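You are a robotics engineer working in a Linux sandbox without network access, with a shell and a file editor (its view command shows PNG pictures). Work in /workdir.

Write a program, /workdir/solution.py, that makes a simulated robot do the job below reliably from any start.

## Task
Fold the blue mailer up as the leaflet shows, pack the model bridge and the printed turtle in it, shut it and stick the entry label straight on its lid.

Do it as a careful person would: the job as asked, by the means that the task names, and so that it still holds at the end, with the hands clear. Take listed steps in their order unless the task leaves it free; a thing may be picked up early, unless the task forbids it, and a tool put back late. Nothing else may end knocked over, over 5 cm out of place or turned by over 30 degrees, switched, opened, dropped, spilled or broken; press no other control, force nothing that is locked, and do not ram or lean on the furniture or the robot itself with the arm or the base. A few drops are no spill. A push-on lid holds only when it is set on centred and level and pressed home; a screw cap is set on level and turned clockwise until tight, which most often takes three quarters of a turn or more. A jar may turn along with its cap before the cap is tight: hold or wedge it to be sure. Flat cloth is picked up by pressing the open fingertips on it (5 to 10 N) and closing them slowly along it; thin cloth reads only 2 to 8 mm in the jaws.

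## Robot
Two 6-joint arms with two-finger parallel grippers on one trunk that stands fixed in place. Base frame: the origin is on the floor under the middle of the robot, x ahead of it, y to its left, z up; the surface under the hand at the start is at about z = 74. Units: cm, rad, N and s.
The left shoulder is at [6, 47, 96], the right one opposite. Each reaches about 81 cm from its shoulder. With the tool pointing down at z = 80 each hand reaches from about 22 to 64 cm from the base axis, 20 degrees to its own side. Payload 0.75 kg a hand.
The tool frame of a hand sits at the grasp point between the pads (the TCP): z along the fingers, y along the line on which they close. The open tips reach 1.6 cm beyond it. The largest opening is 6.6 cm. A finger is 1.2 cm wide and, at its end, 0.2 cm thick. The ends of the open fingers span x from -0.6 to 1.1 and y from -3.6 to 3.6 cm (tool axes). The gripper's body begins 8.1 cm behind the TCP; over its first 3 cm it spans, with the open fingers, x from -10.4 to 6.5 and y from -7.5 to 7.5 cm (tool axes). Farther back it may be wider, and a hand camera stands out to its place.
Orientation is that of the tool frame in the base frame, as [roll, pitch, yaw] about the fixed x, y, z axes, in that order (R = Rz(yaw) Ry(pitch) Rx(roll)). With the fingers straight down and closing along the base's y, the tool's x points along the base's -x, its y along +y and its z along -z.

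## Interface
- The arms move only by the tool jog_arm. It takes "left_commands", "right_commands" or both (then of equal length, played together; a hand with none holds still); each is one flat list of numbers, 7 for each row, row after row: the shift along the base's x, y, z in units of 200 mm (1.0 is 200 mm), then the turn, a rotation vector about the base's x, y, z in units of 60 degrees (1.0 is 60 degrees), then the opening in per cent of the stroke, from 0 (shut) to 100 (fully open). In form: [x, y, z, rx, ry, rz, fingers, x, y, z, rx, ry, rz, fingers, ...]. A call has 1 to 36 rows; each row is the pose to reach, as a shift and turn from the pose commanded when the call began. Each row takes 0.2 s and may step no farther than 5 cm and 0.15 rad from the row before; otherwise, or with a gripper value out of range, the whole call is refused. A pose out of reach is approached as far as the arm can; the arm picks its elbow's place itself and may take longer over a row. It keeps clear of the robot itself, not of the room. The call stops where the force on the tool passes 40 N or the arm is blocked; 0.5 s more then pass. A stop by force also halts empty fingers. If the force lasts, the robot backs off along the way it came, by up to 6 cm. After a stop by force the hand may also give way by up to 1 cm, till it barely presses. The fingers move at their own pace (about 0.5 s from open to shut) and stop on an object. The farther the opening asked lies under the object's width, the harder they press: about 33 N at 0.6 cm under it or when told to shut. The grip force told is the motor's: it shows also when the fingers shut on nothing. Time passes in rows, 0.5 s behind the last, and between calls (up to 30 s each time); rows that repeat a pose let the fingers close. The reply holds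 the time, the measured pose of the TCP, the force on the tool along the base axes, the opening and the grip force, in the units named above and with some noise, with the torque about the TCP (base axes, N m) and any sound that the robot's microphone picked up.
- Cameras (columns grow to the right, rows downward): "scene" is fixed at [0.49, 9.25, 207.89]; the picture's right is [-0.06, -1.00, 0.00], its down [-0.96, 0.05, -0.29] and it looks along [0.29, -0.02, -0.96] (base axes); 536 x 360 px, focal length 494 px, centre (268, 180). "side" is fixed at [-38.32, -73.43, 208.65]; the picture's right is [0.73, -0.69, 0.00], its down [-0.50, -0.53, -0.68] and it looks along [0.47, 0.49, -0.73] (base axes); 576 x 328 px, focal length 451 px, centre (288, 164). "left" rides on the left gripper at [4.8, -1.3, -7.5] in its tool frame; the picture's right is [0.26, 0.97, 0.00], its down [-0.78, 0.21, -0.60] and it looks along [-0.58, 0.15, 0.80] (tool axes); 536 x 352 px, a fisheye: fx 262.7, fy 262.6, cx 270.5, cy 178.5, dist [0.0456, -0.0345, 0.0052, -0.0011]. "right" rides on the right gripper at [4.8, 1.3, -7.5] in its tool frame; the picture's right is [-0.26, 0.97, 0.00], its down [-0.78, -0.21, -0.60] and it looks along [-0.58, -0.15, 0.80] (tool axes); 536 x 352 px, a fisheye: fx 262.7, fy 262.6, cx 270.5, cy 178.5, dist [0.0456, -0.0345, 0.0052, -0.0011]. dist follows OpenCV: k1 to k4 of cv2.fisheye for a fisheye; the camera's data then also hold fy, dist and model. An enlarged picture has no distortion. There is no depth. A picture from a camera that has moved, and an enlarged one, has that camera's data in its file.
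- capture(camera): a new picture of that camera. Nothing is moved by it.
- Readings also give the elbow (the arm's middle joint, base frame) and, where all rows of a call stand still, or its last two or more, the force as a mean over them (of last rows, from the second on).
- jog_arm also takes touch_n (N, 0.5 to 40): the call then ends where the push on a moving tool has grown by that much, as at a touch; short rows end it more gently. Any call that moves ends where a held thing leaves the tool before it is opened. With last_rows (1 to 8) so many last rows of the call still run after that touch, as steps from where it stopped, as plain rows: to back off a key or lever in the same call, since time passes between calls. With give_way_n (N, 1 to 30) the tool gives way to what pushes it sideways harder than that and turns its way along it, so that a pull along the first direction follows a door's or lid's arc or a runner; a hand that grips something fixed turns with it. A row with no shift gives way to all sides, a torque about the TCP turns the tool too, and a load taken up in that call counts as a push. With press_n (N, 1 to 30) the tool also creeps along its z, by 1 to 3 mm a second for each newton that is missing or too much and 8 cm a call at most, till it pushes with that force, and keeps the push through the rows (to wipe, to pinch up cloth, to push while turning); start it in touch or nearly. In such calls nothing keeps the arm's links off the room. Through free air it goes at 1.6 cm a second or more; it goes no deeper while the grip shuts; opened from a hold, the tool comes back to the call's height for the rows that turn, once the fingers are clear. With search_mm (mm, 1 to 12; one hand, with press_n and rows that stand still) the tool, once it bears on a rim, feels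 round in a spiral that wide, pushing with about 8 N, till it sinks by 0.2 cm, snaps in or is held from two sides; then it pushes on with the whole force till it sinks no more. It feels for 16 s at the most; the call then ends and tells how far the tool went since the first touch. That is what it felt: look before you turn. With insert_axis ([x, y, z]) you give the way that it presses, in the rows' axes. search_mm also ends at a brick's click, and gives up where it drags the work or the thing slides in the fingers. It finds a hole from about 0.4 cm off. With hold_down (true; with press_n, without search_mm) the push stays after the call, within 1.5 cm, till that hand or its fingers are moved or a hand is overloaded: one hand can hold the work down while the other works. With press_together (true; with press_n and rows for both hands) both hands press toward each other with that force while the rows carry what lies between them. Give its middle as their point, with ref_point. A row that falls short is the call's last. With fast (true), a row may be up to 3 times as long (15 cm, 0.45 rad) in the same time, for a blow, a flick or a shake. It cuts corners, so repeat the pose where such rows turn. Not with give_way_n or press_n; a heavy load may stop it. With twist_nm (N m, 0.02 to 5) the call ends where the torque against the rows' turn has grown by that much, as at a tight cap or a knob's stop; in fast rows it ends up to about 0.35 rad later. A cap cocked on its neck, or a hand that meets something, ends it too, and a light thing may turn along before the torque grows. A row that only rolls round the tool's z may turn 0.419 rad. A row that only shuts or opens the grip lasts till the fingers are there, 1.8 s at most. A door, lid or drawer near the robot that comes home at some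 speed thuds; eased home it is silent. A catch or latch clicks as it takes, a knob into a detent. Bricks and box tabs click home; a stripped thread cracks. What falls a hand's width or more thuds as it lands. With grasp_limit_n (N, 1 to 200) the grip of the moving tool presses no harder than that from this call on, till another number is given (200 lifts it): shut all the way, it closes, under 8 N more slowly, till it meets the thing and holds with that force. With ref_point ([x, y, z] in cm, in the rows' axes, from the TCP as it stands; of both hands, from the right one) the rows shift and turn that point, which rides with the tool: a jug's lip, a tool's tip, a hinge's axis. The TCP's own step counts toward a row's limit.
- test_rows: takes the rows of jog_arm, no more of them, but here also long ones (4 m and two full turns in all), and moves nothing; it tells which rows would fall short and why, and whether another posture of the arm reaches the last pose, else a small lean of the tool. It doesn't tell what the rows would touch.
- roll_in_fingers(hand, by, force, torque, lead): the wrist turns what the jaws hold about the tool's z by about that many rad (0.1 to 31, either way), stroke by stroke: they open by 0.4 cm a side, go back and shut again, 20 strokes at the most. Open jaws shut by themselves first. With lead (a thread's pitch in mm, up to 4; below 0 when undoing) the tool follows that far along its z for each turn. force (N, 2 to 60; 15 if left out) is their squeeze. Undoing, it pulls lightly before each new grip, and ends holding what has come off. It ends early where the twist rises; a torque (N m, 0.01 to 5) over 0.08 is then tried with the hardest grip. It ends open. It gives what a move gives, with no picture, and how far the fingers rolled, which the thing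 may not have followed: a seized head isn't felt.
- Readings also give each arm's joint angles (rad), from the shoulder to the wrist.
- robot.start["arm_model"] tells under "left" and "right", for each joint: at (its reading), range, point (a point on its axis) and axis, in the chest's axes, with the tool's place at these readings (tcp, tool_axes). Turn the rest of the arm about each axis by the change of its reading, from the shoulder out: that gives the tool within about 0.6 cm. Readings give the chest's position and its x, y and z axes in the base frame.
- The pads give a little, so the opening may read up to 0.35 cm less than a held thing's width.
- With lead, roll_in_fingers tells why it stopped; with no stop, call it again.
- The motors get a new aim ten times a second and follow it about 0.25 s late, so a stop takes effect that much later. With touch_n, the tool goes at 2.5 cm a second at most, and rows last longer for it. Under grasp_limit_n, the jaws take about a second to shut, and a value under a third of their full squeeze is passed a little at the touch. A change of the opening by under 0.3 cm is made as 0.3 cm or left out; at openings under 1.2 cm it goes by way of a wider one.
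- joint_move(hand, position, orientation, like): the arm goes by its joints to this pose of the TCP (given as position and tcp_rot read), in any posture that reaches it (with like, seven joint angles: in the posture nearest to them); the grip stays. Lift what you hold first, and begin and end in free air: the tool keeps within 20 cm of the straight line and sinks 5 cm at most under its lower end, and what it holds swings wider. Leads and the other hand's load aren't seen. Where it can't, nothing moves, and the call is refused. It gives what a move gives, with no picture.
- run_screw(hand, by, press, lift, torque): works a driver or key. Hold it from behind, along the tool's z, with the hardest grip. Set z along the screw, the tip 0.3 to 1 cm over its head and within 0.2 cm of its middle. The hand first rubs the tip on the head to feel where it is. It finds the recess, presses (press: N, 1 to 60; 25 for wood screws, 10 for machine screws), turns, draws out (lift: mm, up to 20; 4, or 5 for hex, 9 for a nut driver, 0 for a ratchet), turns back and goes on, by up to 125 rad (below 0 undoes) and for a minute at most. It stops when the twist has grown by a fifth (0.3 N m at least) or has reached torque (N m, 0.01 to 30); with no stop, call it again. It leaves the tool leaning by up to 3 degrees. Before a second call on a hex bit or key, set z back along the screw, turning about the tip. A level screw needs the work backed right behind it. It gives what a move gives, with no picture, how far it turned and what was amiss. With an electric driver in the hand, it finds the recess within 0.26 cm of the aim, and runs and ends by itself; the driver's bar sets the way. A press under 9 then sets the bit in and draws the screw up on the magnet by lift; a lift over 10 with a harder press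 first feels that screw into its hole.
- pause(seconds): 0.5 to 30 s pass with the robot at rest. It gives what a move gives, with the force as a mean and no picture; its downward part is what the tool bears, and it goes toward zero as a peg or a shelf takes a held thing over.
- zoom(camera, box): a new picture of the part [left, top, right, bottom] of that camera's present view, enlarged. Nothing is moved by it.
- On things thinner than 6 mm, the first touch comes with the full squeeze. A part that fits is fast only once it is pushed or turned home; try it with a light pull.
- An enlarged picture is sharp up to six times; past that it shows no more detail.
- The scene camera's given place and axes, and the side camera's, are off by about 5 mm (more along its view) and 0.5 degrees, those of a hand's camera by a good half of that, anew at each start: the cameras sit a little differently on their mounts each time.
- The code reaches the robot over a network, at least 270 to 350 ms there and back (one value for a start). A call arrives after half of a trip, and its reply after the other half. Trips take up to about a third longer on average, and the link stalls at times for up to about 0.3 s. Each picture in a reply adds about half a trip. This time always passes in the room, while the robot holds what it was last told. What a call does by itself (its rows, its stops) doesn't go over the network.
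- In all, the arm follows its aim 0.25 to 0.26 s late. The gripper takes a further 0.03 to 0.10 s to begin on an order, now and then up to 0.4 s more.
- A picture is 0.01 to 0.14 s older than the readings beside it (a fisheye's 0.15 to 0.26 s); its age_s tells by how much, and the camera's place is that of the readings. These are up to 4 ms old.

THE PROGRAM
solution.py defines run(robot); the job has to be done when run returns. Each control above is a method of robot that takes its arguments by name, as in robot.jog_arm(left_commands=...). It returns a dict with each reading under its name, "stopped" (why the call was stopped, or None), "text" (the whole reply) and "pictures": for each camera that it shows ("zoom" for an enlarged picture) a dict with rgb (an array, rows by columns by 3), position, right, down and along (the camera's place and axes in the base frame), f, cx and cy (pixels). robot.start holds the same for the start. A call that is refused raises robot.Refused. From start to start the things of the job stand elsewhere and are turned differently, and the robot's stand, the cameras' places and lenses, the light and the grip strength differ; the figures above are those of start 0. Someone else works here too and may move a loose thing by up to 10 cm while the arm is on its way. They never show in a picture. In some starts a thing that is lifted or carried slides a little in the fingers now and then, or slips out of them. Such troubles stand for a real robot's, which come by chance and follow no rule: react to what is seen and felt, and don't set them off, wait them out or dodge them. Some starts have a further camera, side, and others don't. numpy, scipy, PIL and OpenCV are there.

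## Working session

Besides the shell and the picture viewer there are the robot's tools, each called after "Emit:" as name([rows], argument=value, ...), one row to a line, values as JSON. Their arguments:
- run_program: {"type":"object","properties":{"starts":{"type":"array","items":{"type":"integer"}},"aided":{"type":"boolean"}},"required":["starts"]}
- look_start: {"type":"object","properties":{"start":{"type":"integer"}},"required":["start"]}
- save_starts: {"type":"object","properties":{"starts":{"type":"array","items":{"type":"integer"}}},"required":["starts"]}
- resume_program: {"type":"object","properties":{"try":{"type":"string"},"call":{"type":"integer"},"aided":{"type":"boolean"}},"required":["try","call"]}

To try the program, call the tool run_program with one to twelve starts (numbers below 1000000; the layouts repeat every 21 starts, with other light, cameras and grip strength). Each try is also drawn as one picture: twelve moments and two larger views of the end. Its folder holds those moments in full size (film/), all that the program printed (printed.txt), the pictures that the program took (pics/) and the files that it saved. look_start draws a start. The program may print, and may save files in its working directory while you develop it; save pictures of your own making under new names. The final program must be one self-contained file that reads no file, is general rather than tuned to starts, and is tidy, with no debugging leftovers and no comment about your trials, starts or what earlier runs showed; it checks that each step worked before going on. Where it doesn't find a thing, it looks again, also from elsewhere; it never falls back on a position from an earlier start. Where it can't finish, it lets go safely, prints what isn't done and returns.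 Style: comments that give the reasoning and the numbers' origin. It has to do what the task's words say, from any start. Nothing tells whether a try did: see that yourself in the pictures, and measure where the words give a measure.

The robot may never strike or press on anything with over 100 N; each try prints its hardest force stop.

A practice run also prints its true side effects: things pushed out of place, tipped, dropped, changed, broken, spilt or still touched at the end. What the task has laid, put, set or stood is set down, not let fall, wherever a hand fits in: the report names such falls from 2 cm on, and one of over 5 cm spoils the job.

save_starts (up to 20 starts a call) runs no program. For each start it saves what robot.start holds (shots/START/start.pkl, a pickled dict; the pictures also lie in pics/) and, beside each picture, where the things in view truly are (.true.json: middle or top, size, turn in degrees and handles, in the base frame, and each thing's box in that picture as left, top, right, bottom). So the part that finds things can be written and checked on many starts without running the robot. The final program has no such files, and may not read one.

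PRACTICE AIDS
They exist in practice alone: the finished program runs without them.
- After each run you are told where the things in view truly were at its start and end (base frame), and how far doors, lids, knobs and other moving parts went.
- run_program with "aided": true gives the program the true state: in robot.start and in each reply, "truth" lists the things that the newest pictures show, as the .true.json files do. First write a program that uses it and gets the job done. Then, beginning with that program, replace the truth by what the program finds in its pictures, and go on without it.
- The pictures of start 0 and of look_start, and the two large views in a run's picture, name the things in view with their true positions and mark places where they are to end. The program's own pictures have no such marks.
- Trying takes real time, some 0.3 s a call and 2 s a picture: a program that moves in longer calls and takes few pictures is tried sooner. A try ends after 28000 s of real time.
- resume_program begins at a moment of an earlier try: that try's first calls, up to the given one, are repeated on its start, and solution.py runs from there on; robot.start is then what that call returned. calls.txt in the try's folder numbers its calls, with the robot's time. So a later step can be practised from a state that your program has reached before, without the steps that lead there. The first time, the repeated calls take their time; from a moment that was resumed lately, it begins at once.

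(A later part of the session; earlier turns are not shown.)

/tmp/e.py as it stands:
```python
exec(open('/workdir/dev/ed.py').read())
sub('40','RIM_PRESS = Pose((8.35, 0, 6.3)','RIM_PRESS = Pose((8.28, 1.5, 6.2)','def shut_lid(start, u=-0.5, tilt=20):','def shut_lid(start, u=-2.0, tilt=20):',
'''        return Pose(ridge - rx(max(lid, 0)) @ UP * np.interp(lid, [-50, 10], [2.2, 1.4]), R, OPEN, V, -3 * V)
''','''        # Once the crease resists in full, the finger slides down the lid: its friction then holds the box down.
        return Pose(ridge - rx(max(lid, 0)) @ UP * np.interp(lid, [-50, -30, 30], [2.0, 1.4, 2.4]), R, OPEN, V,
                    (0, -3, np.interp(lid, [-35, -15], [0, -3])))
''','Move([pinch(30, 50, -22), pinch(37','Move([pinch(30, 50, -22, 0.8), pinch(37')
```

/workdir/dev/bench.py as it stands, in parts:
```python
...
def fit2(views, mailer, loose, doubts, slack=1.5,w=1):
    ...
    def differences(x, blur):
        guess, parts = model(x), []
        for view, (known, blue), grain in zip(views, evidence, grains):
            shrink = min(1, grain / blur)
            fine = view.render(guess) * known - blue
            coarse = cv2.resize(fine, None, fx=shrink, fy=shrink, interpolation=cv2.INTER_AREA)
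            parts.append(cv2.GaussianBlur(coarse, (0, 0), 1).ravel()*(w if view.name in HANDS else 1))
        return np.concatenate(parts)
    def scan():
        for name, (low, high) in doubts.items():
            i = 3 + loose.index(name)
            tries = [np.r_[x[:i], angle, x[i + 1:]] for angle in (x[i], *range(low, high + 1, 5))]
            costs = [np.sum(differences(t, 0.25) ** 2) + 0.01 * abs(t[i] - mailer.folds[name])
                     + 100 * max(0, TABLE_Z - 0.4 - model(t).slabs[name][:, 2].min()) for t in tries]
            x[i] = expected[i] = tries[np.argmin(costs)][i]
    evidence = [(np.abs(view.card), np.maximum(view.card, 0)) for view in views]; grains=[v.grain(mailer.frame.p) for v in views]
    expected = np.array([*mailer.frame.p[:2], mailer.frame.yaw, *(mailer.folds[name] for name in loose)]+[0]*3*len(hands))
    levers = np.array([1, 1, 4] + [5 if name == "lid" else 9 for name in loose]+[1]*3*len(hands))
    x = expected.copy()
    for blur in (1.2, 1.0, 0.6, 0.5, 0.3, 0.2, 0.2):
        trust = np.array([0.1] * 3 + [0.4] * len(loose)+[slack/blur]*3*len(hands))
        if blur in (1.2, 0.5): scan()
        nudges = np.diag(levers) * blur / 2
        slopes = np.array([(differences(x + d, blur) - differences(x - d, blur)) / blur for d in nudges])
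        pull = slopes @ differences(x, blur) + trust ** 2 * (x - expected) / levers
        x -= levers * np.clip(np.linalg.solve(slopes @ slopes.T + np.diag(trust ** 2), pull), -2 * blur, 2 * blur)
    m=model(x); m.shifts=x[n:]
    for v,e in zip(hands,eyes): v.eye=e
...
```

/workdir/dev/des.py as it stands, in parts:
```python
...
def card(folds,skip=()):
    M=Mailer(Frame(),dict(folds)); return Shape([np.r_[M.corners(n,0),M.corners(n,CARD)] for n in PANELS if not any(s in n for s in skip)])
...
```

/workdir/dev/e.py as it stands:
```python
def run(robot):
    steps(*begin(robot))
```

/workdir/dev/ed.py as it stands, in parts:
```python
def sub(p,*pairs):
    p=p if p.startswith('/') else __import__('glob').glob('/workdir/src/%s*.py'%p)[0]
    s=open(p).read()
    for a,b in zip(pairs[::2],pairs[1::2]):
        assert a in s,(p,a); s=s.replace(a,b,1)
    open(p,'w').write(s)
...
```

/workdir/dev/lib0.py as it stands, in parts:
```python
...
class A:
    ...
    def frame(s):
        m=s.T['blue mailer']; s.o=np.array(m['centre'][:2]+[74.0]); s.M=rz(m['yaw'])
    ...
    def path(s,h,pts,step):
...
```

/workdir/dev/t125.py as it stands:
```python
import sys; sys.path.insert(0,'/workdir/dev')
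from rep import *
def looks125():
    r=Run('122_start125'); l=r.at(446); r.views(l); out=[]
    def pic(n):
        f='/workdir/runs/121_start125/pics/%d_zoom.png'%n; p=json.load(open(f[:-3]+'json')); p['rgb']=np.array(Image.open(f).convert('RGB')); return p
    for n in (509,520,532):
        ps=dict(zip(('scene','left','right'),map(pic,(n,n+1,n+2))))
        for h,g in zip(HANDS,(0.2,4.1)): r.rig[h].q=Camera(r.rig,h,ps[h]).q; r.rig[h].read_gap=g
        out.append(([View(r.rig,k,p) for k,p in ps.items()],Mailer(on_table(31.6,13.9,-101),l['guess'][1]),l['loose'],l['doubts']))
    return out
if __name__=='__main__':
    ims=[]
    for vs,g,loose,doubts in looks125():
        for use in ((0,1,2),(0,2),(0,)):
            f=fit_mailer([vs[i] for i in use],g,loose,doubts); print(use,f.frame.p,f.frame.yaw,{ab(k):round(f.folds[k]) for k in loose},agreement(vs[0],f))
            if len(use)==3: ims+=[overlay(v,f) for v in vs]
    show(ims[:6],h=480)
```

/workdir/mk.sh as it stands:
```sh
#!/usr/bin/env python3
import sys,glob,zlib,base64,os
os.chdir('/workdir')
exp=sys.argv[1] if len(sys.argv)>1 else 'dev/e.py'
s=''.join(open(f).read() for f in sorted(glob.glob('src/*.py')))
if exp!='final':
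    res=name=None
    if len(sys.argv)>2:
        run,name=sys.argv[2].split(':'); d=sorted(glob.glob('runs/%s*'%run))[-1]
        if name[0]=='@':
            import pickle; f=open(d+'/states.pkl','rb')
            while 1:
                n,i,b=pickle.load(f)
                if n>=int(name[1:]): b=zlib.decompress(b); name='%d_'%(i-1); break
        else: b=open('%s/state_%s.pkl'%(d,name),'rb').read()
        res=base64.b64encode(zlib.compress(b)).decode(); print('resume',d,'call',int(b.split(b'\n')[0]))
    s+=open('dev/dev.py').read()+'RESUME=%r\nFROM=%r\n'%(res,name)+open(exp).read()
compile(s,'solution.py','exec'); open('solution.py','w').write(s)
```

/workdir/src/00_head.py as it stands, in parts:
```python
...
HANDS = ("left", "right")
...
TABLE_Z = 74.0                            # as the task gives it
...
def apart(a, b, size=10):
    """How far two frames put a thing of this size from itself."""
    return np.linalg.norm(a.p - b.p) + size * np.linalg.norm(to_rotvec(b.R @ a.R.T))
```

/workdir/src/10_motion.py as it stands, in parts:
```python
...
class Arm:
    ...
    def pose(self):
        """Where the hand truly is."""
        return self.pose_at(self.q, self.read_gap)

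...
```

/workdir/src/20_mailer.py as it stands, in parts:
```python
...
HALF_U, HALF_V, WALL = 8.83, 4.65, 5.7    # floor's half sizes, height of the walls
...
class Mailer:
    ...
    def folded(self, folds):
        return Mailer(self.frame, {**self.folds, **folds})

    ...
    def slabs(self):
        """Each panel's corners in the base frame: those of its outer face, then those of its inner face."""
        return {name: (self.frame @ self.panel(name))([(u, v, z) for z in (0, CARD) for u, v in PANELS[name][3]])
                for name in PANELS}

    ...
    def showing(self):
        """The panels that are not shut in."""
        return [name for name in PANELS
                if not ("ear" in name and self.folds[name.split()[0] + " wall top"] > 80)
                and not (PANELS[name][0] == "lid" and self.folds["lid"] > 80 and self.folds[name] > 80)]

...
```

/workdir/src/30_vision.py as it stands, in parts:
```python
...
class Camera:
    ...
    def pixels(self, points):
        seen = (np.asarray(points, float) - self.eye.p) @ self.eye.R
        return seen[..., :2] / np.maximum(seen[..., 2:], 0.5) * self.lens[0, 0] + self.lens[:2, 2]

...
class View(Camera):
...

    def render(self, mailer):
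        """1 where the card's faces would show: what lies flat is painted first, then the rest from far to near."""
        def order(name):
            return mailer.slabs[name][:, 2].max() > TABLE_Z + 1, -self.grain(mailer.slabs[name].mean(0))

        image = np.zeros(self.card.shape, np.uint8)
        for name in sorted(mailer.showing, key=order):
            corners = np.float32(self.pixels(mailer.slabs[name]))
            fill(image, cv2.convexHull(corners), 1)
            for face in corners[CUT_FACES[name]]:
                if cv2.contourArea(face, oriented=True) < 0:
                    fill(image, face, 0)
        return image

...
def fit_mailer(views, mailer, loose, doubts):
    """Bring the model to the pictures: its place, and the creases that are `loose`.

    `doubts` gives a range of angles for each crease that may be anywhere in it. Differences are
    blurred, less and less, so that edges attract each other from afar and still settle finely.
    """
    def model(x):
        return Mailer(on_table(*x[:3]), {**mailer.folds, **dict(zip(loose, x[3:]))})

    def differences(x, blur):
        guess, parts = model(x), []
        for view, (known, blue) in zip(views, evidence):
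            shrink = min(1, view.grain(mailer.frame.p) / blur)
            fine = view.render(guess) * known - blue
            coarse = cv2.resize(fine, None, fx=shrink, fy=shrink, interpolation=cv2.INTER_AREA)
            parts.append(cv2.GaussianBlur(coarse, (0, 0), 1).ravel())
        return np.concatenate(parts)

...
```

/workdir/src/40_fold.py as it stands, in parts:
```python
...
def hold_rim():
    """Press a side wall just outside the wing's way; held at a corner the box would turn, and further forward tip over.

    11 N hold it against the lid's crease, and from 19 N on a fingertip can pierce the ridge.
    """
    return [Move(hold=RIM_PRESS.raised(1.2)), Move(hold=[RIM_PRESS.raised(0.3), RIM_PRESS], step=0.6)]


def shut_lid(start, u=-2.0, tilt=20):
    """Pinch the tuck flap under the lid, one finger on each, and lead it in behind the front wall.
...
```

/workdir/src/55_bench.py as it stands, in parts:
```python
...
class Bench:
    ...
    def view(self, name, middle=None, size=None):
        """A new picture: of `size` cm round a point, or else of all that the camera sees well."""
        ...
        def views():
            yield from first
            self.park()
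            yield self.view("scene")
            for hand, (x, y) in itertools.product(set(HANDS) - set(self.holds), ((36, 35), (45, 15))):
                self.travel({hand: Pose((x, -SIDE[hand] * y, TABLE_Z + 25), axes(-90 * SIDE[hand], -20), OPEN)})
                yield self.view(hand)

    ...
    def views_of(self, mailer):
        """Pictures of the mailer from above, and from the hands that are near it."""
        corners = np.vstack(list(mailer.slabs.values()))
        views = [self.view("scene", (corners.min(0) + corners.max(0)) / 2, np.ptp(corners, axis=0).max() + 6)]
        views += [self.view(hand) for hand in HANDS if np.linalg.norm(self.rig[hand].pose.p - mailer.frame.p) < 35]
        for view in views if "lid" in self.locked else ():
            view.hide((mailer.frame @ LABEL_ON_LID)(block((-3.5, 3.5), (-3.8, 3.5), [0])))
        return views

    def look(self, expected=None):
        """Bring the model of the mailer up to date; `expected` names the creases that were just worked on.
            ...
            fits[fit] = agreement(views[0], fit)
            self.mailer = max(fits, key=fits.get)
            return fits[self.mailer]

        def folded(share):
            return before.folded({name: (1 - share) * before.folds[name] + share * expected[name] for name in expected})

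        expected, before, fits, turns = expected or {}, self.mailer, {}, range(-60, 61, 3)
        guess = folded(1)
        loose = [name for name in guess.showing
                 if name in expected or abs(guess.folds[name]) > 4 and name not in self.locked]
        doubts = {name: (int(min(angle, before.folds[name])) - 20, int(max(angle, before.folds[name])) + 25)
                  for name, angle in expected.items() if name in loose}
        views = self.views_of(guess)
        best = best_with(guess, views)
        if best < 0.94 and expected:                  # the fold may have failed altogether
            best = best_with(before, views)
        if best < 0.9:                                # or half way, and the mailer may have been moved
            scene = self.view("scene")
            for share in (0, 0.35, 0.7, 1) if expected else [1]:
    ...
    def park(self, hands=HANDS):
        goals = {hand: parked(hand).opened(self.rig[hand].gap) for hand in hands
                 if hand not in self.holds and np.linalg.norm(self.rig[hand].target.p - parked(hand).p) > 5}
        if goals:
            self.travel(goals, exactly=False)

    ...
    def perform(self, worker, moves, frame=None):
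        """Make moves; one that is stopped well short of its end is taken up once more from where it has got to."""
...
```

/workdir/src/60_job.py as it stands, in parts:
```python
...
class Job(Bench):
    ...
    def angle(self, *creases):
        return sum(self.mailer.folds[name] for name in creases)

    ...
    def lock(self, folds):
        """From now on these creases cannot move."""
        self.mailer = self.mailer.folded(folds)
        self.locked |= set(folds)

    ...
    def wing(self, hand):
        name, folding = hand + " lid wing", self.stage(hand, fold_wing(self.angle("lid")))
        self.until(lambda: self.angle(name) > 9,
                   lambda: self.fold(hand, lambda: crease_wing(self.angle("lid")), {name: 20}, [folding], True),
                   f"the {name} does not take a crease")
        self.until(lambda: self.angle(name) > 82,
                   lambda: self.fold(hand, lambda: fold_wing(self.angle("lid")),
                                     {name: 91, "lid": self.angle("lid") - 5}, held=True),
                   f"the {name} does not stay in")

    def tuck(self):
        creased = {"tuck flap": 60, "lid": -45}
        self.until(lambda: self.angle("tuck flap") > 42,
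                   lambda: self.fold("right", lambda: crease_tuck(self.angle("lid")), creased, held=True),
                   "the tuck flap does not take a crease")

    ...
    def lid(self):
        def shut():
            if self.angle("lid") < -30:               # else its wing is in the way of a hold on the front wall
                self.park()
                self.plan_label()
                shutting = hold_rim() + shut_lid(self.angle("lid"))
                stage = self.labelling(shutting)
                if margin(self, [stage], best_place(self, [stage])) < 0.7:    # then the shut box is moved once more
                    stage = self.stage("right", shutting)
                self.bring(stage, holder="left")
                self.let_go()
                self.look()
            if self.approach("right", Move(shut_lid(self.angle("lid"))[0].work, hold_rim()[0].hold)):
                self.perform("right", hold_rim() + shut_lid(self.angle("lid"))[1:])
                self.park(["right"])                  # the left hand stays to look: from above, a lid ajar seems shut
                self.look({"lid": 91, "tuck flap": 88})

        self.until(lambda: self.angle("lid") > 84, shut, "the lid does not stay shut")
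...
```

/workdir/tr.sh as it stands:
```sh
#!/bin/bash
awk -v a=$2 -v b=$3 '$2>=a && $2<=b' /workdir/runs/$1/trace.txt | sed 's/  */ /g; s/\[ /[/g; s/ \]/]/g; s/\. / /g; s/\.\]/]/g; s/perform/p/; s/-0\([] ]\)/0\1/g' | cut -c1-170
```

```bash
cd /workdir; ./tr.sh 122_start119 500 520; cat dev/ed.py
```

```text
 l 501 (38.6 -6.1 -84) a0.99 e(0.1 0.0 -0)
 m 502 f l [-8.3 1.5 7.4] e[-0.1 0 0.1] F[2 1 3] g0.0 | r [6 11 14.2] e[0 0 0.1] F[0 1 3] g6.4
 l 505 (38.6 -6.0 -84) a0.96 e(-0.1 0.1 -0)
 m 506 f l [-8.3 1.5 7.4] e[-0.1 0.1 0.1] F[-1 -2 -1] g0.0
 m 507 f l [-8.3 1.5 6.2] e[-0.1 0.1 -0.1] F[-4 -4 14] g0.0
 m 508 f l [-8.3 1.5 6.2] e[0 0.1 -0.1] F[-4 -3 14] g0.0 | r [-2 -2.1 13.8] e[-0.3 -0.5 -0.4] F[0 1 2] g6.4
 m 509 f l [-8.3 1.5 6.2] e[0 0.1 -0.1] F[-3 -3 13] g0.0 | r [-2 -1.4 8.9] e[0.3 0.5 0.1] F[-7 3 -1] g6.3
 m 510 f l [-8.3 1.5 6.2] e[0 0.1 0] F[-3 -2 12] g0.0 | r [-2 -0.9 8.4] e[0.3 0.1 0] F[-5 3 -1] g4.4
 m 511 f l [-8.3 1.5 6.2] e[0 0.1 0] F[-3 -2 13] g0.0 | r [-2 -1.3 6.7] e[0.2 0.3 0.2] F[1 -1 6] g4.5
 m 512 f l [-8.3 1.5 6.2] e[0 0.1 -0.1] F[-2 -2 13] g0.0 | r [-2 -3.9 6.3] e[0.6 0.6 0] F[-4 6 0] g4.8
 m 513 f l [-8.3 1.5 6.2] e[0 0.1 -0.1] F[-2 0 12] g0.0 | r [-2 -5.7 6.1] e[0.2 -0.2 -0.3] F[2 -1 11] g4.7
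 m 514 f l [-11.1 1.5 8.1] e[0.1 -0.1 -0.1] F[4 4 -6] g0.0 | r [-2 -5.7 6.1] e[0.2 -0.2 -0.3] F[1 -1 12] g4.6
 m 515 f r [-2 -5.7 13] e[0.1 0 -0.1] F[-2 0 -6] g4.7
 m 516 f r [42.6 -16 22] e[0.2 -0.1 0] F[1 1 -3] g4.7
 L 518 (38.6 -6.2 -85) a0.97 e(0.1 0.0 -1) lid=81/92 tf=88/88
 m 519 f l [-8.3 1.5 7.4] e[-0.2 0.1 -0.1] F[-4 -4 3] g0.0 | r [6 -3.9 13.9] e[0 0 0.1] F[4 -6 0] g6.6
def sub(p,*pairs):
    p=p if p.startswith('/') else __import__('glob').glob('/workdir/src/%s*.py'%p)[0]
    s=open(p).read()
    for a,b in zip(pairs[::2],pairs[1::2]):
        assert a in s,(p,a); s=s.replace(a,b,1)
    open(p,'w').write(s)
def cut(p,a,b,new):
    p=p if p.startswith('/') else __import__('glob').glob('/workdir/src/%s*.py'%p)[0]
    s=open(p).read(); i=s.index(a); j=s.index(b,i) if b else len(s); open(p,'w').write(s[:i]+new+s[j:])
```

```bash
cd /workdir; for d in runs/1{13,16,22}_start*; do echo -n "${d#*start}:"; ./tr.sh ${d#runs/} 0 9999 | grep -E '6\.2\].*r \[-2 -5\.7 6\.1\]' | sed 's/.*r \[-2 -5.7 6.1\]//; s/ F.*//' | tr '\n' ';'; echo -n "  "; done
```

```text
78:  79:  80:  81:  82:  83:  84:  85:  87:  89:  90:  95:  106: e[0.5 2.7 0.8]; e[0 0.4 0.1];  107: e[0.2 -0.1 -0.4];  108: e[1.3 3.4 0.8]; e[0.6 0.1 -0.3];  109: e[0.2 -0.1 -0.3];  110: e[0 1 0.7];  112: e[1.1 4.5 0.8]; e[0.4 0.5 -0.1];  113: e[0.1 0.9 0.6]; e[0.3 -0.1 -0.3];  114: e[0.3 -0.2 -0.4];  115: e[0.3 -0.2 -0.3];  96: e[0.4 -0.2 -0.3];  97: e[0.4 -0.2 -0.3];  98: e[0.3 -0.1 -0.3];  119: e[0.2 -0.2 -0.3]; e[0.4 -0.2 -0.4]; e[0.4 -0.2 -0.4];  125: e[0.3 -0.2 -0.2];  126:  
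```

```bash
cd /workdir; export OMP_NUM_THREADS=1; python3 - <<'E'
import sys; sys.path.insert(0,'dev')
from ed import *
sub('30','    def render(self, mailer):','    def render(self, mailer, shift=0):',
'self.pixels(mailer.slabs[name]))','self.pixels(mailer.slabs[name] + shift))',
'''from afar and still settle finely.
    """''','''from afar and still settle finely.
    The views after the first are the hands'. Their places are good to 3 mm only, which is much
    from so near; so they count less, and each may be shifted by about that.
    """''',
'''        for view, (known, blue) in zip(views, evidence):
''','''        for view, card, shift in zip(views, evidence, [0, *x[3 + len(loose):].reshape(-1, 3)]):
''',
'view.render(guess) * known - blue','view.render(guess, shift) * card[0] - card[1]',
'''    evidence = [(np.abs(view.card), np.maximum(view.card, 0)) for view in views]
    expected = np.array([*mailer.frame.p[:2], mailer.frame.yaw, *(mailer.folds[name] for name in loose)])
    levers = np.array([1, 1, 4] + [5 if name == "lid" else 9 for name in loose])      # what shifts an edge by 1 cm
    trust = np.array([0.1] * 3 + [0.4] * len(loose))
''','''    cards = [views[0].card] + [0.6 * view.card for view in views[1:]]
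    evidence = [(np.abs(card), np.maximum(card, 0)) for card in cards]
    shifts = np.ones(3 * len(views[1:]))
    expected = np.r_[mailer.frame.p[:2], mailer.frame.yaw, [mailer.folds[name] for name in loose], 0 * shifts]
    levers = np.r_[1, 1, 4, [5 if name == "lid" else 9 for name in loose], shifts]    # what shifts an edge by 1 cm
''',
'''            scan()
''','''            scan()
        trust = np.r_[[0.1] * 3, [0.4] * len(loose), 2 / blur * shifts]
''')
sub('30','for view, card, shift in zip','for view, (known, blue), shift in zip','* card[0] - card[1]','* known - blue')
sub('20','self.folds["lid"] > 80 and','self.folds["lid"] > 65 and')
sub('55','''        """Pictures of the mailer from above, and from the hands that are near it."""''',
'''        """Pictures of the mailer from above, and from the hands that are near it; one that holds it is too near."""''',
'''        views += [self.view(hand) for hand in HANDS if np.linalg.norm(self.rig[hand].pose.p - mailer.frame.p) < 35]
''','''        views += [self.view(hand) for hand in HANDS
                  if hand not in self.holds and np.linalg.norm(self.rig[hand].pose.p - mailer.frame.p) < 35]
''',
'''        guess = folded(1)
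        loose = [name for name in guess.showing
                 if name in expected or abs(guess.folds[name]) > 4 and name not in self.locked]
''','''        guess, fast = folded(1), self.locked | {"front wall" for _ in self.holds}
        loose = [name for name in guess.showing if name in expected or abs(guess.folds[name]) > 4 and name not in fast]
''')
sub('60','self.angle(name) > 82','self.angle(name) > 78',
'creased = {"tuck flap": 60, "lid": -45}','creased = {"tuck flap": 60, "lid": self.angle("lid")}',
'''                self.perform("right", hold_rim() + shut_lid(self.angle("lid"))[1:])
                self.park(["right"])                  # the left hand stays to look: from above, a lid ajar seems shut
                self.look({"lid": 91, "tuck flap": 88})
''','''                frame, moves = self.mailer.frame, hold_rim() + shut_lid(self.angle("lid"))[1:]
                self.perform("right", moves[:-2])
                pressed_home = self.rig["right"].pose.p[2] < TABLE_Z + WALL + 0.7
                self.perform("right", moves[-2:])
                self.park(["right"])                  # the left hand stays to look: from above, a lid ajar seems shut
                self.look({"lid": 91, "tuck flap": 88})
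                # The look may err by 10 degrees; but a lid that was pressed home stays there or springs far open.
                if pressed_home and apart(frame, self.mailer.frame) < 1.5 and self.angle("lid") > 70:
                    self.lock({"lid": 91})
''')
E
sed -i "s/^     'n':.*/     'n':lambda vs,g,lo,d,h: fit_mailer(*nohold(vs,g,lo,h),d)}/" dev/bench.py; python3 dev/t125.py 2>&1 | grep -F '(0, 2)'; (python3 dev/bench.py n > /tmp/bn.txt 2>&1 &) ; cat src/45_label.py src/50_place.py
```

```text
(0, 2) [31.71 13.68 74.  ] -100.47386266191543 {'lid': -59, 'tf': 59, 'llw': 90, 'rlw': 90} 0.9912458007231748
(0, 2) [31.76 13.7  74.  ] -100.47305165158213 {'lid': -59, 'tf': 59, 'llw': 90, 'rlw': 92} 0.9897129127260452
(0, 2) [31.79 13.74 74.  ] -100.41439012299476 {'lid': -59, 'tf': 59, 'llw': 91, 'rlw': 92} 0.9922755788918989


# ---------------------------------------------------------------- the label
# Label frame: x across it, y from its free (barcode) end into the feeder, origin in its middle.

LABEL_ON_LID = Frame((1.8, 0.2, 5.85))


def label_grip(side, pitch, gap=0.0, y=-2.3, z=0.0):
    """Jaws over and under the label's free end, from `side` degrees right of straight on."""
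    return Pose((0, y, z), rx(-pitch) @ rz(side) @ rx(90) @ axes(0), gap)


def take_label(side, pitch):
    """The hand is pitched to keep it off the table and the robot's platform.

    So the lower finger scoops the label's end up, rather than push it toward the feeder.
    """
    grip = label_grip(side, pitch, z=0.6 * sind(pitch) ** 2)
    under = Pose((0, min(-2.5, 1.2 / np.tan(np.radians(pitch)) - 3.8), -1.3), grip.R, 2.7 / cosd(pitch), -UP)
    return [Move(under.backed(4.5).shifted(-sind(pitch) * V)),
            Move([under.shifted(-sind(pitch) * V), under], rest=1),
            Move([Pose(grip.p, grip.R, 1.5, -UP), grip], step=0.3, rest=4, grasp_limit_n=200),
            Move(grip.shifted((0, -6 * cosd(pitch / 2), 2 + 3 * sind(pitch / 2))), step=0.4)]


def lay_label(side, slip=Frame()):
    """Set the far end down and hold it there, so that the near end comes off the finger under it.

    `slip` is how the label lies in the fingers, as against how it should.
    """
    # The lower finger is a wedge of 24 degrees, and has to clear the lid.
    pitch, last = np.interp(abs(side), [0, 20, 45], [26, 28, 38]), np.interp(abs(side), [45, 60], [5, 10])

    def held(slope):
        return label_grip(side, max(slope, pitch), 0, 3.5 - 5.8 * cosd(slope), 5.8 * sind(slope)).placed(slip.inv())

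    def free(back):
        return Pose(held(last).p - back * V, held(last).R, 1.4, -UP)

    press = Pose((0, 2.5, 0.2), axes(-90, -4, -25))
    return [Move(held(30).raised(2), press.shifted((9, 1, 6))),
            Move([held(a) for a in (30, 20, 12, last)], step=0.3, rest=2),
            Move(hold=press.raised(3), swing=True, step=2),
            Move(hold=[press, press.pushing(-10 * UP)], step=0.5),
            Move(free(0), rest=3),
            Move(free(3), step=0.4),
            Move(hold=press.raised(2))]


def rub_label():
    """Press the label down along its length, a fingertip on either half."""
    dabs = [Pose((0, y, 0.2), axes(-90, 0, -10), 3.2) for y in (1.2, -0.2, -1.6, -2.8, 2.8)]
    return [Move(dabs[0].raised(3)),
            Move([pose for dab in dabs for pose in (dab.raised(1), dab, *2 * [dab.pushing(-9 * UP)], dab.raised(1))]),
            Move(dabs[-1].raised(4))]


# ---------------------------------------------------------------- where to work
# No one place suits all folds: the arms' reach, the robot's platform, the feeder and the
# leaflet each rule out some. So the mailer is moved to where the next fold has room.

class Stage:
    """Moves that are made with the mailer in one place, and the room that they and the card need.

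    `beside` are points in the base frame of which the shut box has to stay clear.
    """

    def __init__(self, worker, moves, folds=None, beside=None):
        self.beside = beside
        poses = {hand: [pose for move in moves for pose in move.paths(worker).get(hand, [])] for hand in HANDS}
        self.tools = {hand: stacked([blend(a.tool, b.tool, share)
                                     for a, b in zip(own, own[1:] + own[-1:]) for share in (0, 0.5)])
                      for hand, own in poses.items() if own}
        bulk = {pose: pose.tool(hand_shape(hand, round(pose.gap)).points) for hand in HANDS for pose in poses[hand]}
        card = [] if folds is None else [Mailer(Frame(), folds).shape.points]
        self.points = lowest(np.vstack([*bulk.values(), *card]), 1.0)
        self.feet = np.vstack([FLOOR, *(pose.p for pose in bulk if pose.p[2] < 1)])
        # Each hand's pose that comes nearest to the platform; its command lies about 1 mm a newton beyond it.
        lows = {pose: (points + 0.1 * pose.force - 21 * UP)[:, 1:].max(1).min() for pose, points in bulk.items()}
        self.nearest = {hand: min(poses[hand], key=lows.get) for hand in self.tools}

    def ease(self, rig, frame):
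        return min(rig[hand].ease(frame @ tools)[1].min() for hand, tools in self.tools.items())

    def margins(self, bench, frame):
        """What is to spare with the mailer at `frame`, the cheapest sums first."""
        yield bench.on_table(frame(self.feet)) - 0.5
        yield self.ease(bench.rig, frame)
        yield bench.room.distance(frame(self.points)) - 0.4
        if self.beside is not None:
            yield SHUT_BOX.distance(frame.inv()(self.beside)) - 0.4
        for hand, pose in self.nearest.items():
            yield leeway(bench.rig[hand], pose.placed(frame))


def lowest(points, spacing):
    """The lowest point of each column: nothing overhangs, so the others need no check."""
    points = points[np.argsort(points[:, 2])]
    return points[np.unique(np.round(points[:, :2] / spacing), axis=0, return_index=True)[1]]


def nearest(points, others):
    """How near to the others, seen from above, those of `points` come that are low enough to touch a toy."""
    return np.linalg.norm(points[points[:, 2] < TABLE_Z + 4, None, :2] - others[:, :2], axis=2).min(initial=99)


def margin(bench, stages, frame, least=-np.inf):
    """What all the stages have to spare at `frame`; the sums stop once it is under `least`."""
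    for spare in itertools.accumulate((m for stage in stages for m in stage.margins(bench, frame)), min):
        if spare < least:
            break
    return spare


def best_place(bench, stages, enough=2.2):
    """Where the stages have most room, up to `enough`, preferring places near by and square to the robot."""
    def cost(place):
        return 0.02 * abs(place[2] + 90) + 0.02 * np.linalg.norm(place[:2] - bench.mailer.frame.p[:2])

    score, best = -np.inf, None
    places = block(range(24, 57, 2), range(-21, 34, 3), range(-130, -49, 10))
    for _ in range(3):                                # a coarse grid, then twice a finer one round its best
        for place in sorted(places, key=cost):
            if enough - cost(place) <= score:
                break
            worth = min(margin(bench, stages, on_table(*place), score + cost(place)), enough) - cost(place)
            if worth > score:
                score, best = worth, place
        places = best + block((-2, -1, 0, 1, 2), (-3, -1.5, 0, 1.5, 3), (-5, 0, 5))
    return on_table(*best)


def route(bench, goal, holder=None):
    """Frames, under 1 cm apart, by which the mailer slides to `goal`, clear of the room and in its holder's reach.

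    The grid holds places of the flat blank's middle, about which it turns in the least room.
    """
    def place(frame):
        return np.r_[frame(middle)[:2], frame.yaw]

    def spare(R):
        limits = [bench.room.distance(spots + outline @ R.T), bench.on_table(spots + (0.6 * FLOOR - middle) @ R.T)]
        if holder:
            limits.append(3 * bench.rig[holder].ease(Frame(spots[:, 0] + R @ grip.p, R @ grip.R))[1])
        return np.min(limits, axis=0)

    middle, low, size, counts = 3.3 * V, np.array([20, -36, 0]), np.array([2, 2, 7.5]), np.array([24, 40, 48])
    outline = lowest(Mailer(Frame(), bench.mailer.folds).shape.points, 2.0) - middle
    if holder:
        grip = FRONT_GRIP.of(holder).shifted(-middle).tool
        outline = np.vstack([outline, lowest(grip(hand_shape(holder, 0).points), 1.5)])
    spots = block(*(low[i] + size[i] * np.arange(counts[i]) for i in (0, 1)), [TABLE_Z])[:, None]
    spares = np.stack([spare(rz(yaw)) for yaw in size[2] * np.arange(counts[2])], -1).reshape(counts)
    toll = np.interp(spares, [-5, 0, 1, 2, 4], [500, 40, 6, 1.5, 0])
    toll[0] = toll[:, 0] = 1e4                        # only the turn wraps round
    steps = block(*3 * [(-1, 0, 1)]).astype(int)
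    lengths = np.linalg.norm(steps, axis=1)
    first, last = (np.round((place(frame) - low) / size).astype(int) for frame in (bench.mailer.frame, goal))
    ahead, before = np.full(counts, 1e6), None
    ahead[tuple(last % counts)] = 0
    while not np.array_equal(ahead, before):
        before = ahead
        ahead = np.minimum(ahead, toll + ndimage.grey_erosion(ahead, structure=-lengths.reshape(3, 3, 3), mode="wrap"))
    cells = [first]
    while ahead[tuple(cells[-1] % counts)] > 0:
        cells.append(cells[-1] + steps[np.argmin(ahead[tuple(((cells[-1] + steps) % counts).T)] + 0.99 * lengths)])
    end = place(goal)
    end[2] = size[2] * cells[-1][2] + wrap(end[2] - size[2] * cells[-1][2])
    way = np.array([place(bench.mailer.frame), *(low + size * cell for cell in cells[1:-1]), end])
    for _ in range(3):
        way[1:-1] = (way[:-2] + 2 * way[1:-1] + way[2:]) / 4
    along = np.r_[0, np.cumsum(np.linalg.norm(np.diff(way, axis=0) * (1, 1, 0.3), axis=1))]
    way = np.column_stack([np.interp(np.linspace(0, along[-1], int(along[-1]) + 2), along, part) for part in way.T])
    return [on_table(*spot) @ Frame(-middle) for spot in way]


DRAG_PRESS = 19                           # N; 0.45 of that is the card's friction on the table
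STROKE = 16                               # cm at most, for the fingers creep over the card by a tenth of their way


def stroke(bench, frames, spare=1.0, turns=(0,)):
    """Tracks for the fingertips of both hands, pressed on flat card, that slide it along the first of `frames`.

    The farther apart they press, the better the card follows a turn.
    """
    def track(hand, spot, R):
        poses = []
        for frame, way in zip(frames[:STROKE], np.gradient([frame(spot) for frame in frames], axis=0)):
            pose = Pose(frame(spot), R, 1.0, force=DRAG_PRESS * (0.45 * unit(way + 1e-3 * UP) - UP))
            q, ease = bench.rig[hand].ease(pose.tool)
            if (ease < 0.5 or bench.on_table(pose.p[None]) < 2 or leeway(bench.rig[hand], pose) < 0.8
                    or clearance(bench.rig[hand], q, 1, bench.room) < spare + 0.2
                    or raised and raised.gap(hand_shape(hand, 1), frame.inv() @ pose.tool) < spare):
                break
            poses.append(pose)
        return poses

    def tracks(hand):
        leans = [axes(turn - 90 * SIDE[hand], tilt) for turn in turns for tilt in tilts]
        found = (max((track(hand, spot, R) for R in leans), key=len) for spot in spots)
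        return [poses for poses in found if len(poses) > 1]

    def spots_on(slab):
        (u, v, _), (width, depth, _) = slab.mean(0), np.ptp(slab, axis=0)
        across = (u - 5, u + 5) if width > 13 else [u] * int(width > 2)
        return block(across, (v - 2.5, v + 2.5) if depth > 8.5 else [v], [0.5])

    def worth(pair):
        return min(map(len, pair)) * (np.linalg.norm(pair[0][0].p - pair[1][0].p) - 8)

    slabs = Mailer(Frame(), bench.mailer.folds).slabs.values()
    if "lid" in bench.locked:                         # so near each other, the hands have to lean well apart
        spots, raised, tilts = block((-5.5, 5.5), [0.5], [WALL + 0.4]), None, [40]
    else:
        spots = [spot for slab in slabs if slab[:, 2].max() <= 0.8 for spot in spots_on(slab)]
        raised = [slab for slab in slabs if slab[:, 2].max() > 0.8]
        raised, tilts = raised and Shape(raised), (20, -3)
    for pair in sorted(itertools.product(*map(tracks, HANDS)), key=worth, reverse=True):
        if all(hand_shape("left", 1).gap(hand_shape("right", 1), left.tool.inv() @ right.tool) > 2
               for left, right in zip(*pair)):
            return dict(zip(HANDS, zip(*zip(*pair))))
    if spare == 1.0:                                  # a tight place: less to spare, and more ways to turn the hands
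        return stroke(bench, frames, 0.5, (0, -25, 25))
    raise Trouble("the hands find no hold by which to slide the mailer")
```

```bash
cd /workdir; ./mk.sh
```

```text
(no output)
```

Emit:
run_program(starts=[127,128,129,130,131,132,133,134,135,136,140,147], aided=true)

```text
start 127: the program ran to its end; ended at 1399 s after 559 calls; force stops 1, the hardest at 40 N; side effects: none; picture: runs/123_start127/film.png
truly, at the start (base frame, cm): blue mailer middle [43.6, 2.9, 74.1], turned 15.0 degrees; model bridge middle [54.3, 33.3, 74.9], turned -18.0 degrees; blue mailer inside top [43.5, 3.3, 74.3], turned 15.0 degrees; printed turtle middle [37.1, 40.2, 74.8], turned -168.0 degrees; entry label middle [49.6, -11.8, 81.5], turned -110.0 degrees; blue mailer left wall top middle [29.2, -0.8, 74.1], turned to -0.0 degrees (shut 90.0, open 0.0); blue mailer left inner wall middle [26.2, -1.6, 74.1], turned to -0.0 degrees (shut 90.0, open 0.0); blue mailer left outer wall middle [32.3, 0.0, 74.1], turned to -0.0 degrees (shut 90.0, open 0.0); blue mailer left front ear middle [35.3, -6.8, 74.1], turned to -0.0 degrees (shut 90.0, open 0.0); blue mailer left back ear middle [31.6, 7.4, 74.1], turned to 0.0 degrees (shut 90.0, open 0.0); blue mailer front wall middle [45.5, -4.3, 74.1], turned to 0.0 degrees (shut 90.0, open 0.0); blue mailer left lid wing middle [30.5, 14.8, 74.1], turned to 0.0 degrees (shut 90.0, open 0.0); blue mailer back wall middle [41.7, 10.2, 74.1], turned to -0.0 degrees (shut 90.0, open 0.0); blue mailer tuck flap middle [38.1, 24.1, 74.1], turned to -0.0 degrees (shut 90.0, open 0.0); blue mailer lid middle [39.9, 17.3, 74.1], turned to -0.0 degrees (shut 90.0, open 0.0); blue mailer right lid wing middle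 [49.3, 19.7, 74.1], turned to 0.0 degrees (shut 90.0, open 0.0)
truly, at the end (base frame, cm): blue mailer middle [37.5, 0.1, 74.1], turned -99.0 degrees; model bridge middle [37.8, 2.9, 75.2], turned 82.0 degrees; blue mailer inside top [37.9, 0.0, 74.3], turned -99.0 degrees; printed turtle middle [37.4, -3.6, 75.1], turned -9.0 degrees; entry label middle [37.0, -1.9, 79.8], turned -99.0 degrees
truly, parts that move: blue mailer left wall top turns from 90 (shut) to 0 (open) degrees: -0 at the start, -0.2 to 98.3 on the way, 93.6 at the end; blue mailer left inner wall turns from 90 (shut) to 0 (open) degrees: -0 at the start, -0 to 98.7 on the way, 85.7 at the end; blue mailer left outer wall turns from 90 (shut) to 0 (open) degrees: -0 at the start, -0 to 90.4 on the way, 89.5 at the end; blue mailer left front ear turns from 90 (shut) to 0 (open) degrees: -0 at the start, -10.1 to 160.9 on the way, 89.4 at the end; blue mailer left back ear turns from 90 (shut) to 0 (open) degrees: 0 at the start, -78.7 to 150.6 on the way, 89.4 at the end; blue mailer front wall turns from 90 (shut) to 0 (open) degrees: 0 at the start, 0 to 141.3 on the way, 89.1 at the end; blue mailer left lid wing turns from 90 (shut) to 0 (open) degrees: 0 at the start, 0 to 149.8 on the way, 88.9 at the end; blue mailer back wall turns from 90 (shut) to 0 (open) degrees: -0 at the start, -0 to 161 on the way, 91.3 at the end

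start 128: the program ran to its end; ended at 1332 s after 533 calls; force stops 0; side effects: none; picture: runs/123_start128/film.png
truly, at the start (base frame, cm): blue mailer middle [39.9, -11.1, 74.1], turned -96.0 degrees; model bridge middle [57.7, 14.9, 74.9], turned -53.0 degrees; blue mailer inside top [40.3, -11.2, 74.3], turned -96.0 degrees; printed turtle middle [26.2, 13.3, 74.8], turned -51.0 degrees; entry label middle [46.4, -38.1, 81.5], turned -69.0 degrees; label feeder middle [50.9, -36.3, 77.7], turned -69.0 degrees; blue mailer right inner wall middle [37.9, -29.0, 74.1], turned to -0.0 degrees (shut 90.0, open 0.0); blue mailer right wall top middle [38.3, -25.9, 74.1], turned to -0.0 degrees (shut 90.0, open 0.0); blue mailer right outer wall middle [38.6, -22.7, 74.1], turned to -0.0 degrees (shut 90.0, open 0.0); blue mailer left inner wall middle [41.9, 6.8, 74.1], turned to -0.0 degrees (shut 90.0, open 0.0); blue mailer right back ear middle [46.0, -22.4, 74.1], turned to 0.0 degrees (shut 90.0, open 0.0); blue mailer left front ear middle [33.8, 0.1, 74.1], turned to -0.0 degrees (shut 90.0, open 0.0); blue mailer left wall top middle [41.6, 3.7, 74.1], turned to -0.0 degrees (shut 90.0, open 0.0); blue mailer left outer wall middle [41.2, 0.5, 74.1], turned to -0.0 degrees (shut 90.0, open 0.0); blue mailer right front ear middle [31.5, -20.7, 74.1], turned to -0.0 degrees (shut 90.0, open 0.0); blue mailer right lid wing middle [53.6, -22.5, 74.1], turned to 0.0 degrees (shut 90.0, open 0.0)
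truly, at the end (base frame, cm): blue mailer middle [38.6, -1.5, 74.1], turned -100.0 degrees; model bridge middle [39.3, 1.2, 75.4], turned 81.0 degrees; blue mailer inside top [39.0, -1.5, 74.3], turned -100.0 degrees; printed turtle middle [39.0, -5.0, 75.1], turned -11.0 degrees; entry label middle [38.3, -3.1, 79.8], turned -99.0 degrees; label feeder middle [50.9, -36.3, 77.7], turned -69.0 degrees; blue mailer right wall top middle [37.2, -9.9, 79.9], turned to 88.9 degrees (shut 90.0, open 0.0)
truly, parts that move: blue mailer right inner wall turns from 90 (shut) to 0 (open) degrees: -0 at the start, -0 to 129.3 on the way, 90.4 at the end; blue mailer right wall top turns from 90 (shut) to 0 (open) degrees: -0 at the start, -0.1 to 91.8 on the way, 88.9 at the end; blue mailer right outer wall turns from 90 (shut) to 0 (open) degrees: -0 at the start, -0 to 90.5 on the way, 89.5 at the end; blue mailer left inner wall turns from 90 (shut) to 0 (open) degrees: -0 at the start, -0 to 134.2 on the way, 89.4 at the end; blue mailer right back ear turns from 90 (shut) to 0 (open) degrees: 0 at the start, -76.8 to 156.8 on the way, 89.4 at the end; blue mailer left front ear turns from 90 (shut) to 0 (open) degrees: -0 at the start, -27.8 to 159.3 on the way, 89.4 at the end; blue mailer left wall top turns from 90 (shut) to 0 (open) degrees: -0 at the start, -0.1 to 91.6 on the way, 89.9 at the end; blue mailer left outer wall turns from 90 (shut) to 0 (open) degrees: -0 at the start, -0.1 to 90.5 on the way, 89.5 at the end

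start 129: the program ran to its end; ended at 1346 s after 532 calls; force stops 0; side effects: none; picture: runs/123_start129/film.png
truly, at the start (base frame, cm): blue mailer middle [35.5, 7.8, 74.1], turned -142.0 degrees; model bridge middle [29.6, 33.8, 74.9], turned -147.0 degrees; blue mailer inside top [35.7, 7.5, 74.3], turned -142.0 degrees; printed turtle middle [44.0, 40.8, 74.8], turned 110.0 degrees; entry label middle [37.4, -26.1, 81.5], turned -115.0 degrees; blue mailer right outer wall middle [26.3, 0.5, 74.1], turned to -0.0 degrees (shut 90.0, open 0.0); blue mailer right back ear middle [31.8, -4.5, 74.1], turned to 0.0 degrees (shut 90.0, open 0.0); blue mailer right wall top middle [23.8, -1.5, 74.1], turned to -0.0 degrees (shut 90.0, open 0.0); blue mailer right inner wall middle [21.4, -3.4, 74.1], turned to -0.0 degrees (shut 90.0, open 0.0); blue mailer right front ear middle [22.7, 7.0, 74.1], turned to -0.0 degrees (shut 90.0, open 0.0); blue mailer right lid wing middle [37.0, -9.9, 74.1], turned to 0.0 degrees (shut 90.0, open 0.0); blue mailer back wall middle [40.1, 1.9, 74.1], turned to -0.0 degrees (shut 90.0, open 0.0); blue mailer front wall middle [30.8, 13.6, 74.1], turned to 0.0 degrees (shut 90.0, open 0.0); blue mailer lid middle [44.7, -3.8, 74.1], turned to -0.0 degrees (shut 90.0, open 0.0); blue mailer tuck flap middle [49.0, -9.3, 74.1], turned to -0.0 degrees (shut 90.0, open 0.0); blue mailer left front ear middle [39.1, 20.1, 74.1], turned to -0.0 degrees (shut 90.0, open 0.0)
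truly, at the end (base frame, cm): blue mailer middle [38.6, -4.1, 74.1], turned -89.0 degrees; model bridge middle [38.4, -1.2, 75.2], turned 93.0 degrees; blue mailer inside top [39.0, -4.1, 74.3], turned -89.0 degrees; printed turtle middle [38.5, -7.5, 75.1], turned -178.0 degrees; entry label middle [38.3, -6.0, 79.8], turned -89.0 degrees; label feeder middle [41.7, -28.2, 77.7], turned -115.0 degrees; blue mailer right wall top middle [38.8, -12.6, 79.8], turned to 91.7 degrees (shut 90.0, open 0.0); blue mailer right front ear middle [36.1, -12.6, 76.9], turned to 89.4 degrees (shut 90.0, open 0.0); blue mailer right outer wall middle [38.8, -12.9, 77.0], turned to 89.5 degrees (shut 90.0, open 0.0); blue mailer right inner wall middle [38.8, -12.2, 77.1], turned to 87.5 degrees (shut 90.0, open 0.0); blue mailer right lid wing middle [39.0, -11.8, 77.6], turned to 89.5 degrees (shut 90.0, open 0.0); blue mailer right back ear middle [41.4, -12.5, 76.8], turned to 89.4 degrees (shut 90.0, open 0.0)
truly, parts that move: blue mailer right outer wall turns from 90 (shut) to 0 (open) degrees: -0 at the start, -0.1 to 90.5 on the way, 89.5 at the end; blue mailer right back ear turns from 90 (shut) to 0 (open) degrees: 0 at the start, -78.8 to 160.7 on the way, 89.4 at the end; blue mailer right wall top turns from 90 (shut) to 0 (open) degrees: -0 at the start, -0.1 to 94.1 on the way, 91.7 at the end; blue mailer right inner wall turns from 90 (shut) to 0 (open) degrees: -0 at the start, -0 to 105.6 on the way, 87.5 at the end; blue mailer right front ear turns from 90 (shut) to 0 (open) degrees: -0 at the start, -26.1 to 155.9 on the way, 89.4 at the end; blue mailer right lid wing turns from 90 (shut) to 0 (open) degrees: 0 at the start, -4.2 to 150.5 on the way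, 89.5 at the end; blue mailer back wall turns from 90 (shut) to 0 (open) degrees: -0 at the start, -0.1 to 161.1 on the way, 91.3 at the end; blue mailer front wall turns from 90 (shut) to 0 (open) degrees: 0 at the start, 0 to 147.5 on the way, 89.1 at the end

start 130: the program did not end by itself; ended at 88 s after 42 calls; force stops 0; side effects: none; picture: runs/123_start130/film.png
truly, at the start (base frame, cm): blue mailer middle [45.4, 4.0, 74.1], turned 81.0 degrees; model bridge middle [53.3, 28.5, 74.9], turned 171.0 degrees; blue mailer inside top [45.1, 4.0, 74.3], turned 81.0 degrees; printed turtle middle [45.8, 39.2, 74.8], turned 91.0 degrees; entry label middle [47.4, -31.0, 81.5], turned -101.0 degrees; blue mailer right lid wing middle [32.4, 15.9, 74.1], turned to 0.0 degrees (shut 90.0, open 0.0); blue mailer right back ear middle [39.9, 15.5, 74.1], turned to 0.0 degrees (shut 90.0, open 0.0); blue mailer right wall top middle [47.8, 18.7, 74.1], turned to -0.0 degrees (shut 90.0, open 0.0); blue mailer right inner wall middle [48.3, 21.7, 74.1], turned to -0.0 degrees (shut 90.0, open 0.0); blue mailer right outer wall middle [47.3, 15.5, 74.1], turned to -0.0 degrees (shut 90.0, open 0.0); blue mailer lid middle [30.8, 6.3, 74.1], turned to -0.0 degrees (shut 90.0, open 0.0); blue mailer back wall middle [38.0, 5.1, 74.1], turned to -0.0 degrees (shut 90.0, open 0.0); blue mailer left lid wing middle [29.3, -3.3, 74.1], turned to 0.0 degrees (shut 90.0, open 0.0); blue mailer tuck flap middle [23.9, 7.4, 74.1], turned to -0.0 degrees (shut 90.0, open 0.0); blue mailer left back ear middle [36.5, -5.2, 74.1], turned to 0.0 degrees (shut 90.0, open 0.0); blue mailer right front ear middle [54.4, 13.2, 74.1], turned to -0.0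 degrees (shut 90.0, open 0.0)
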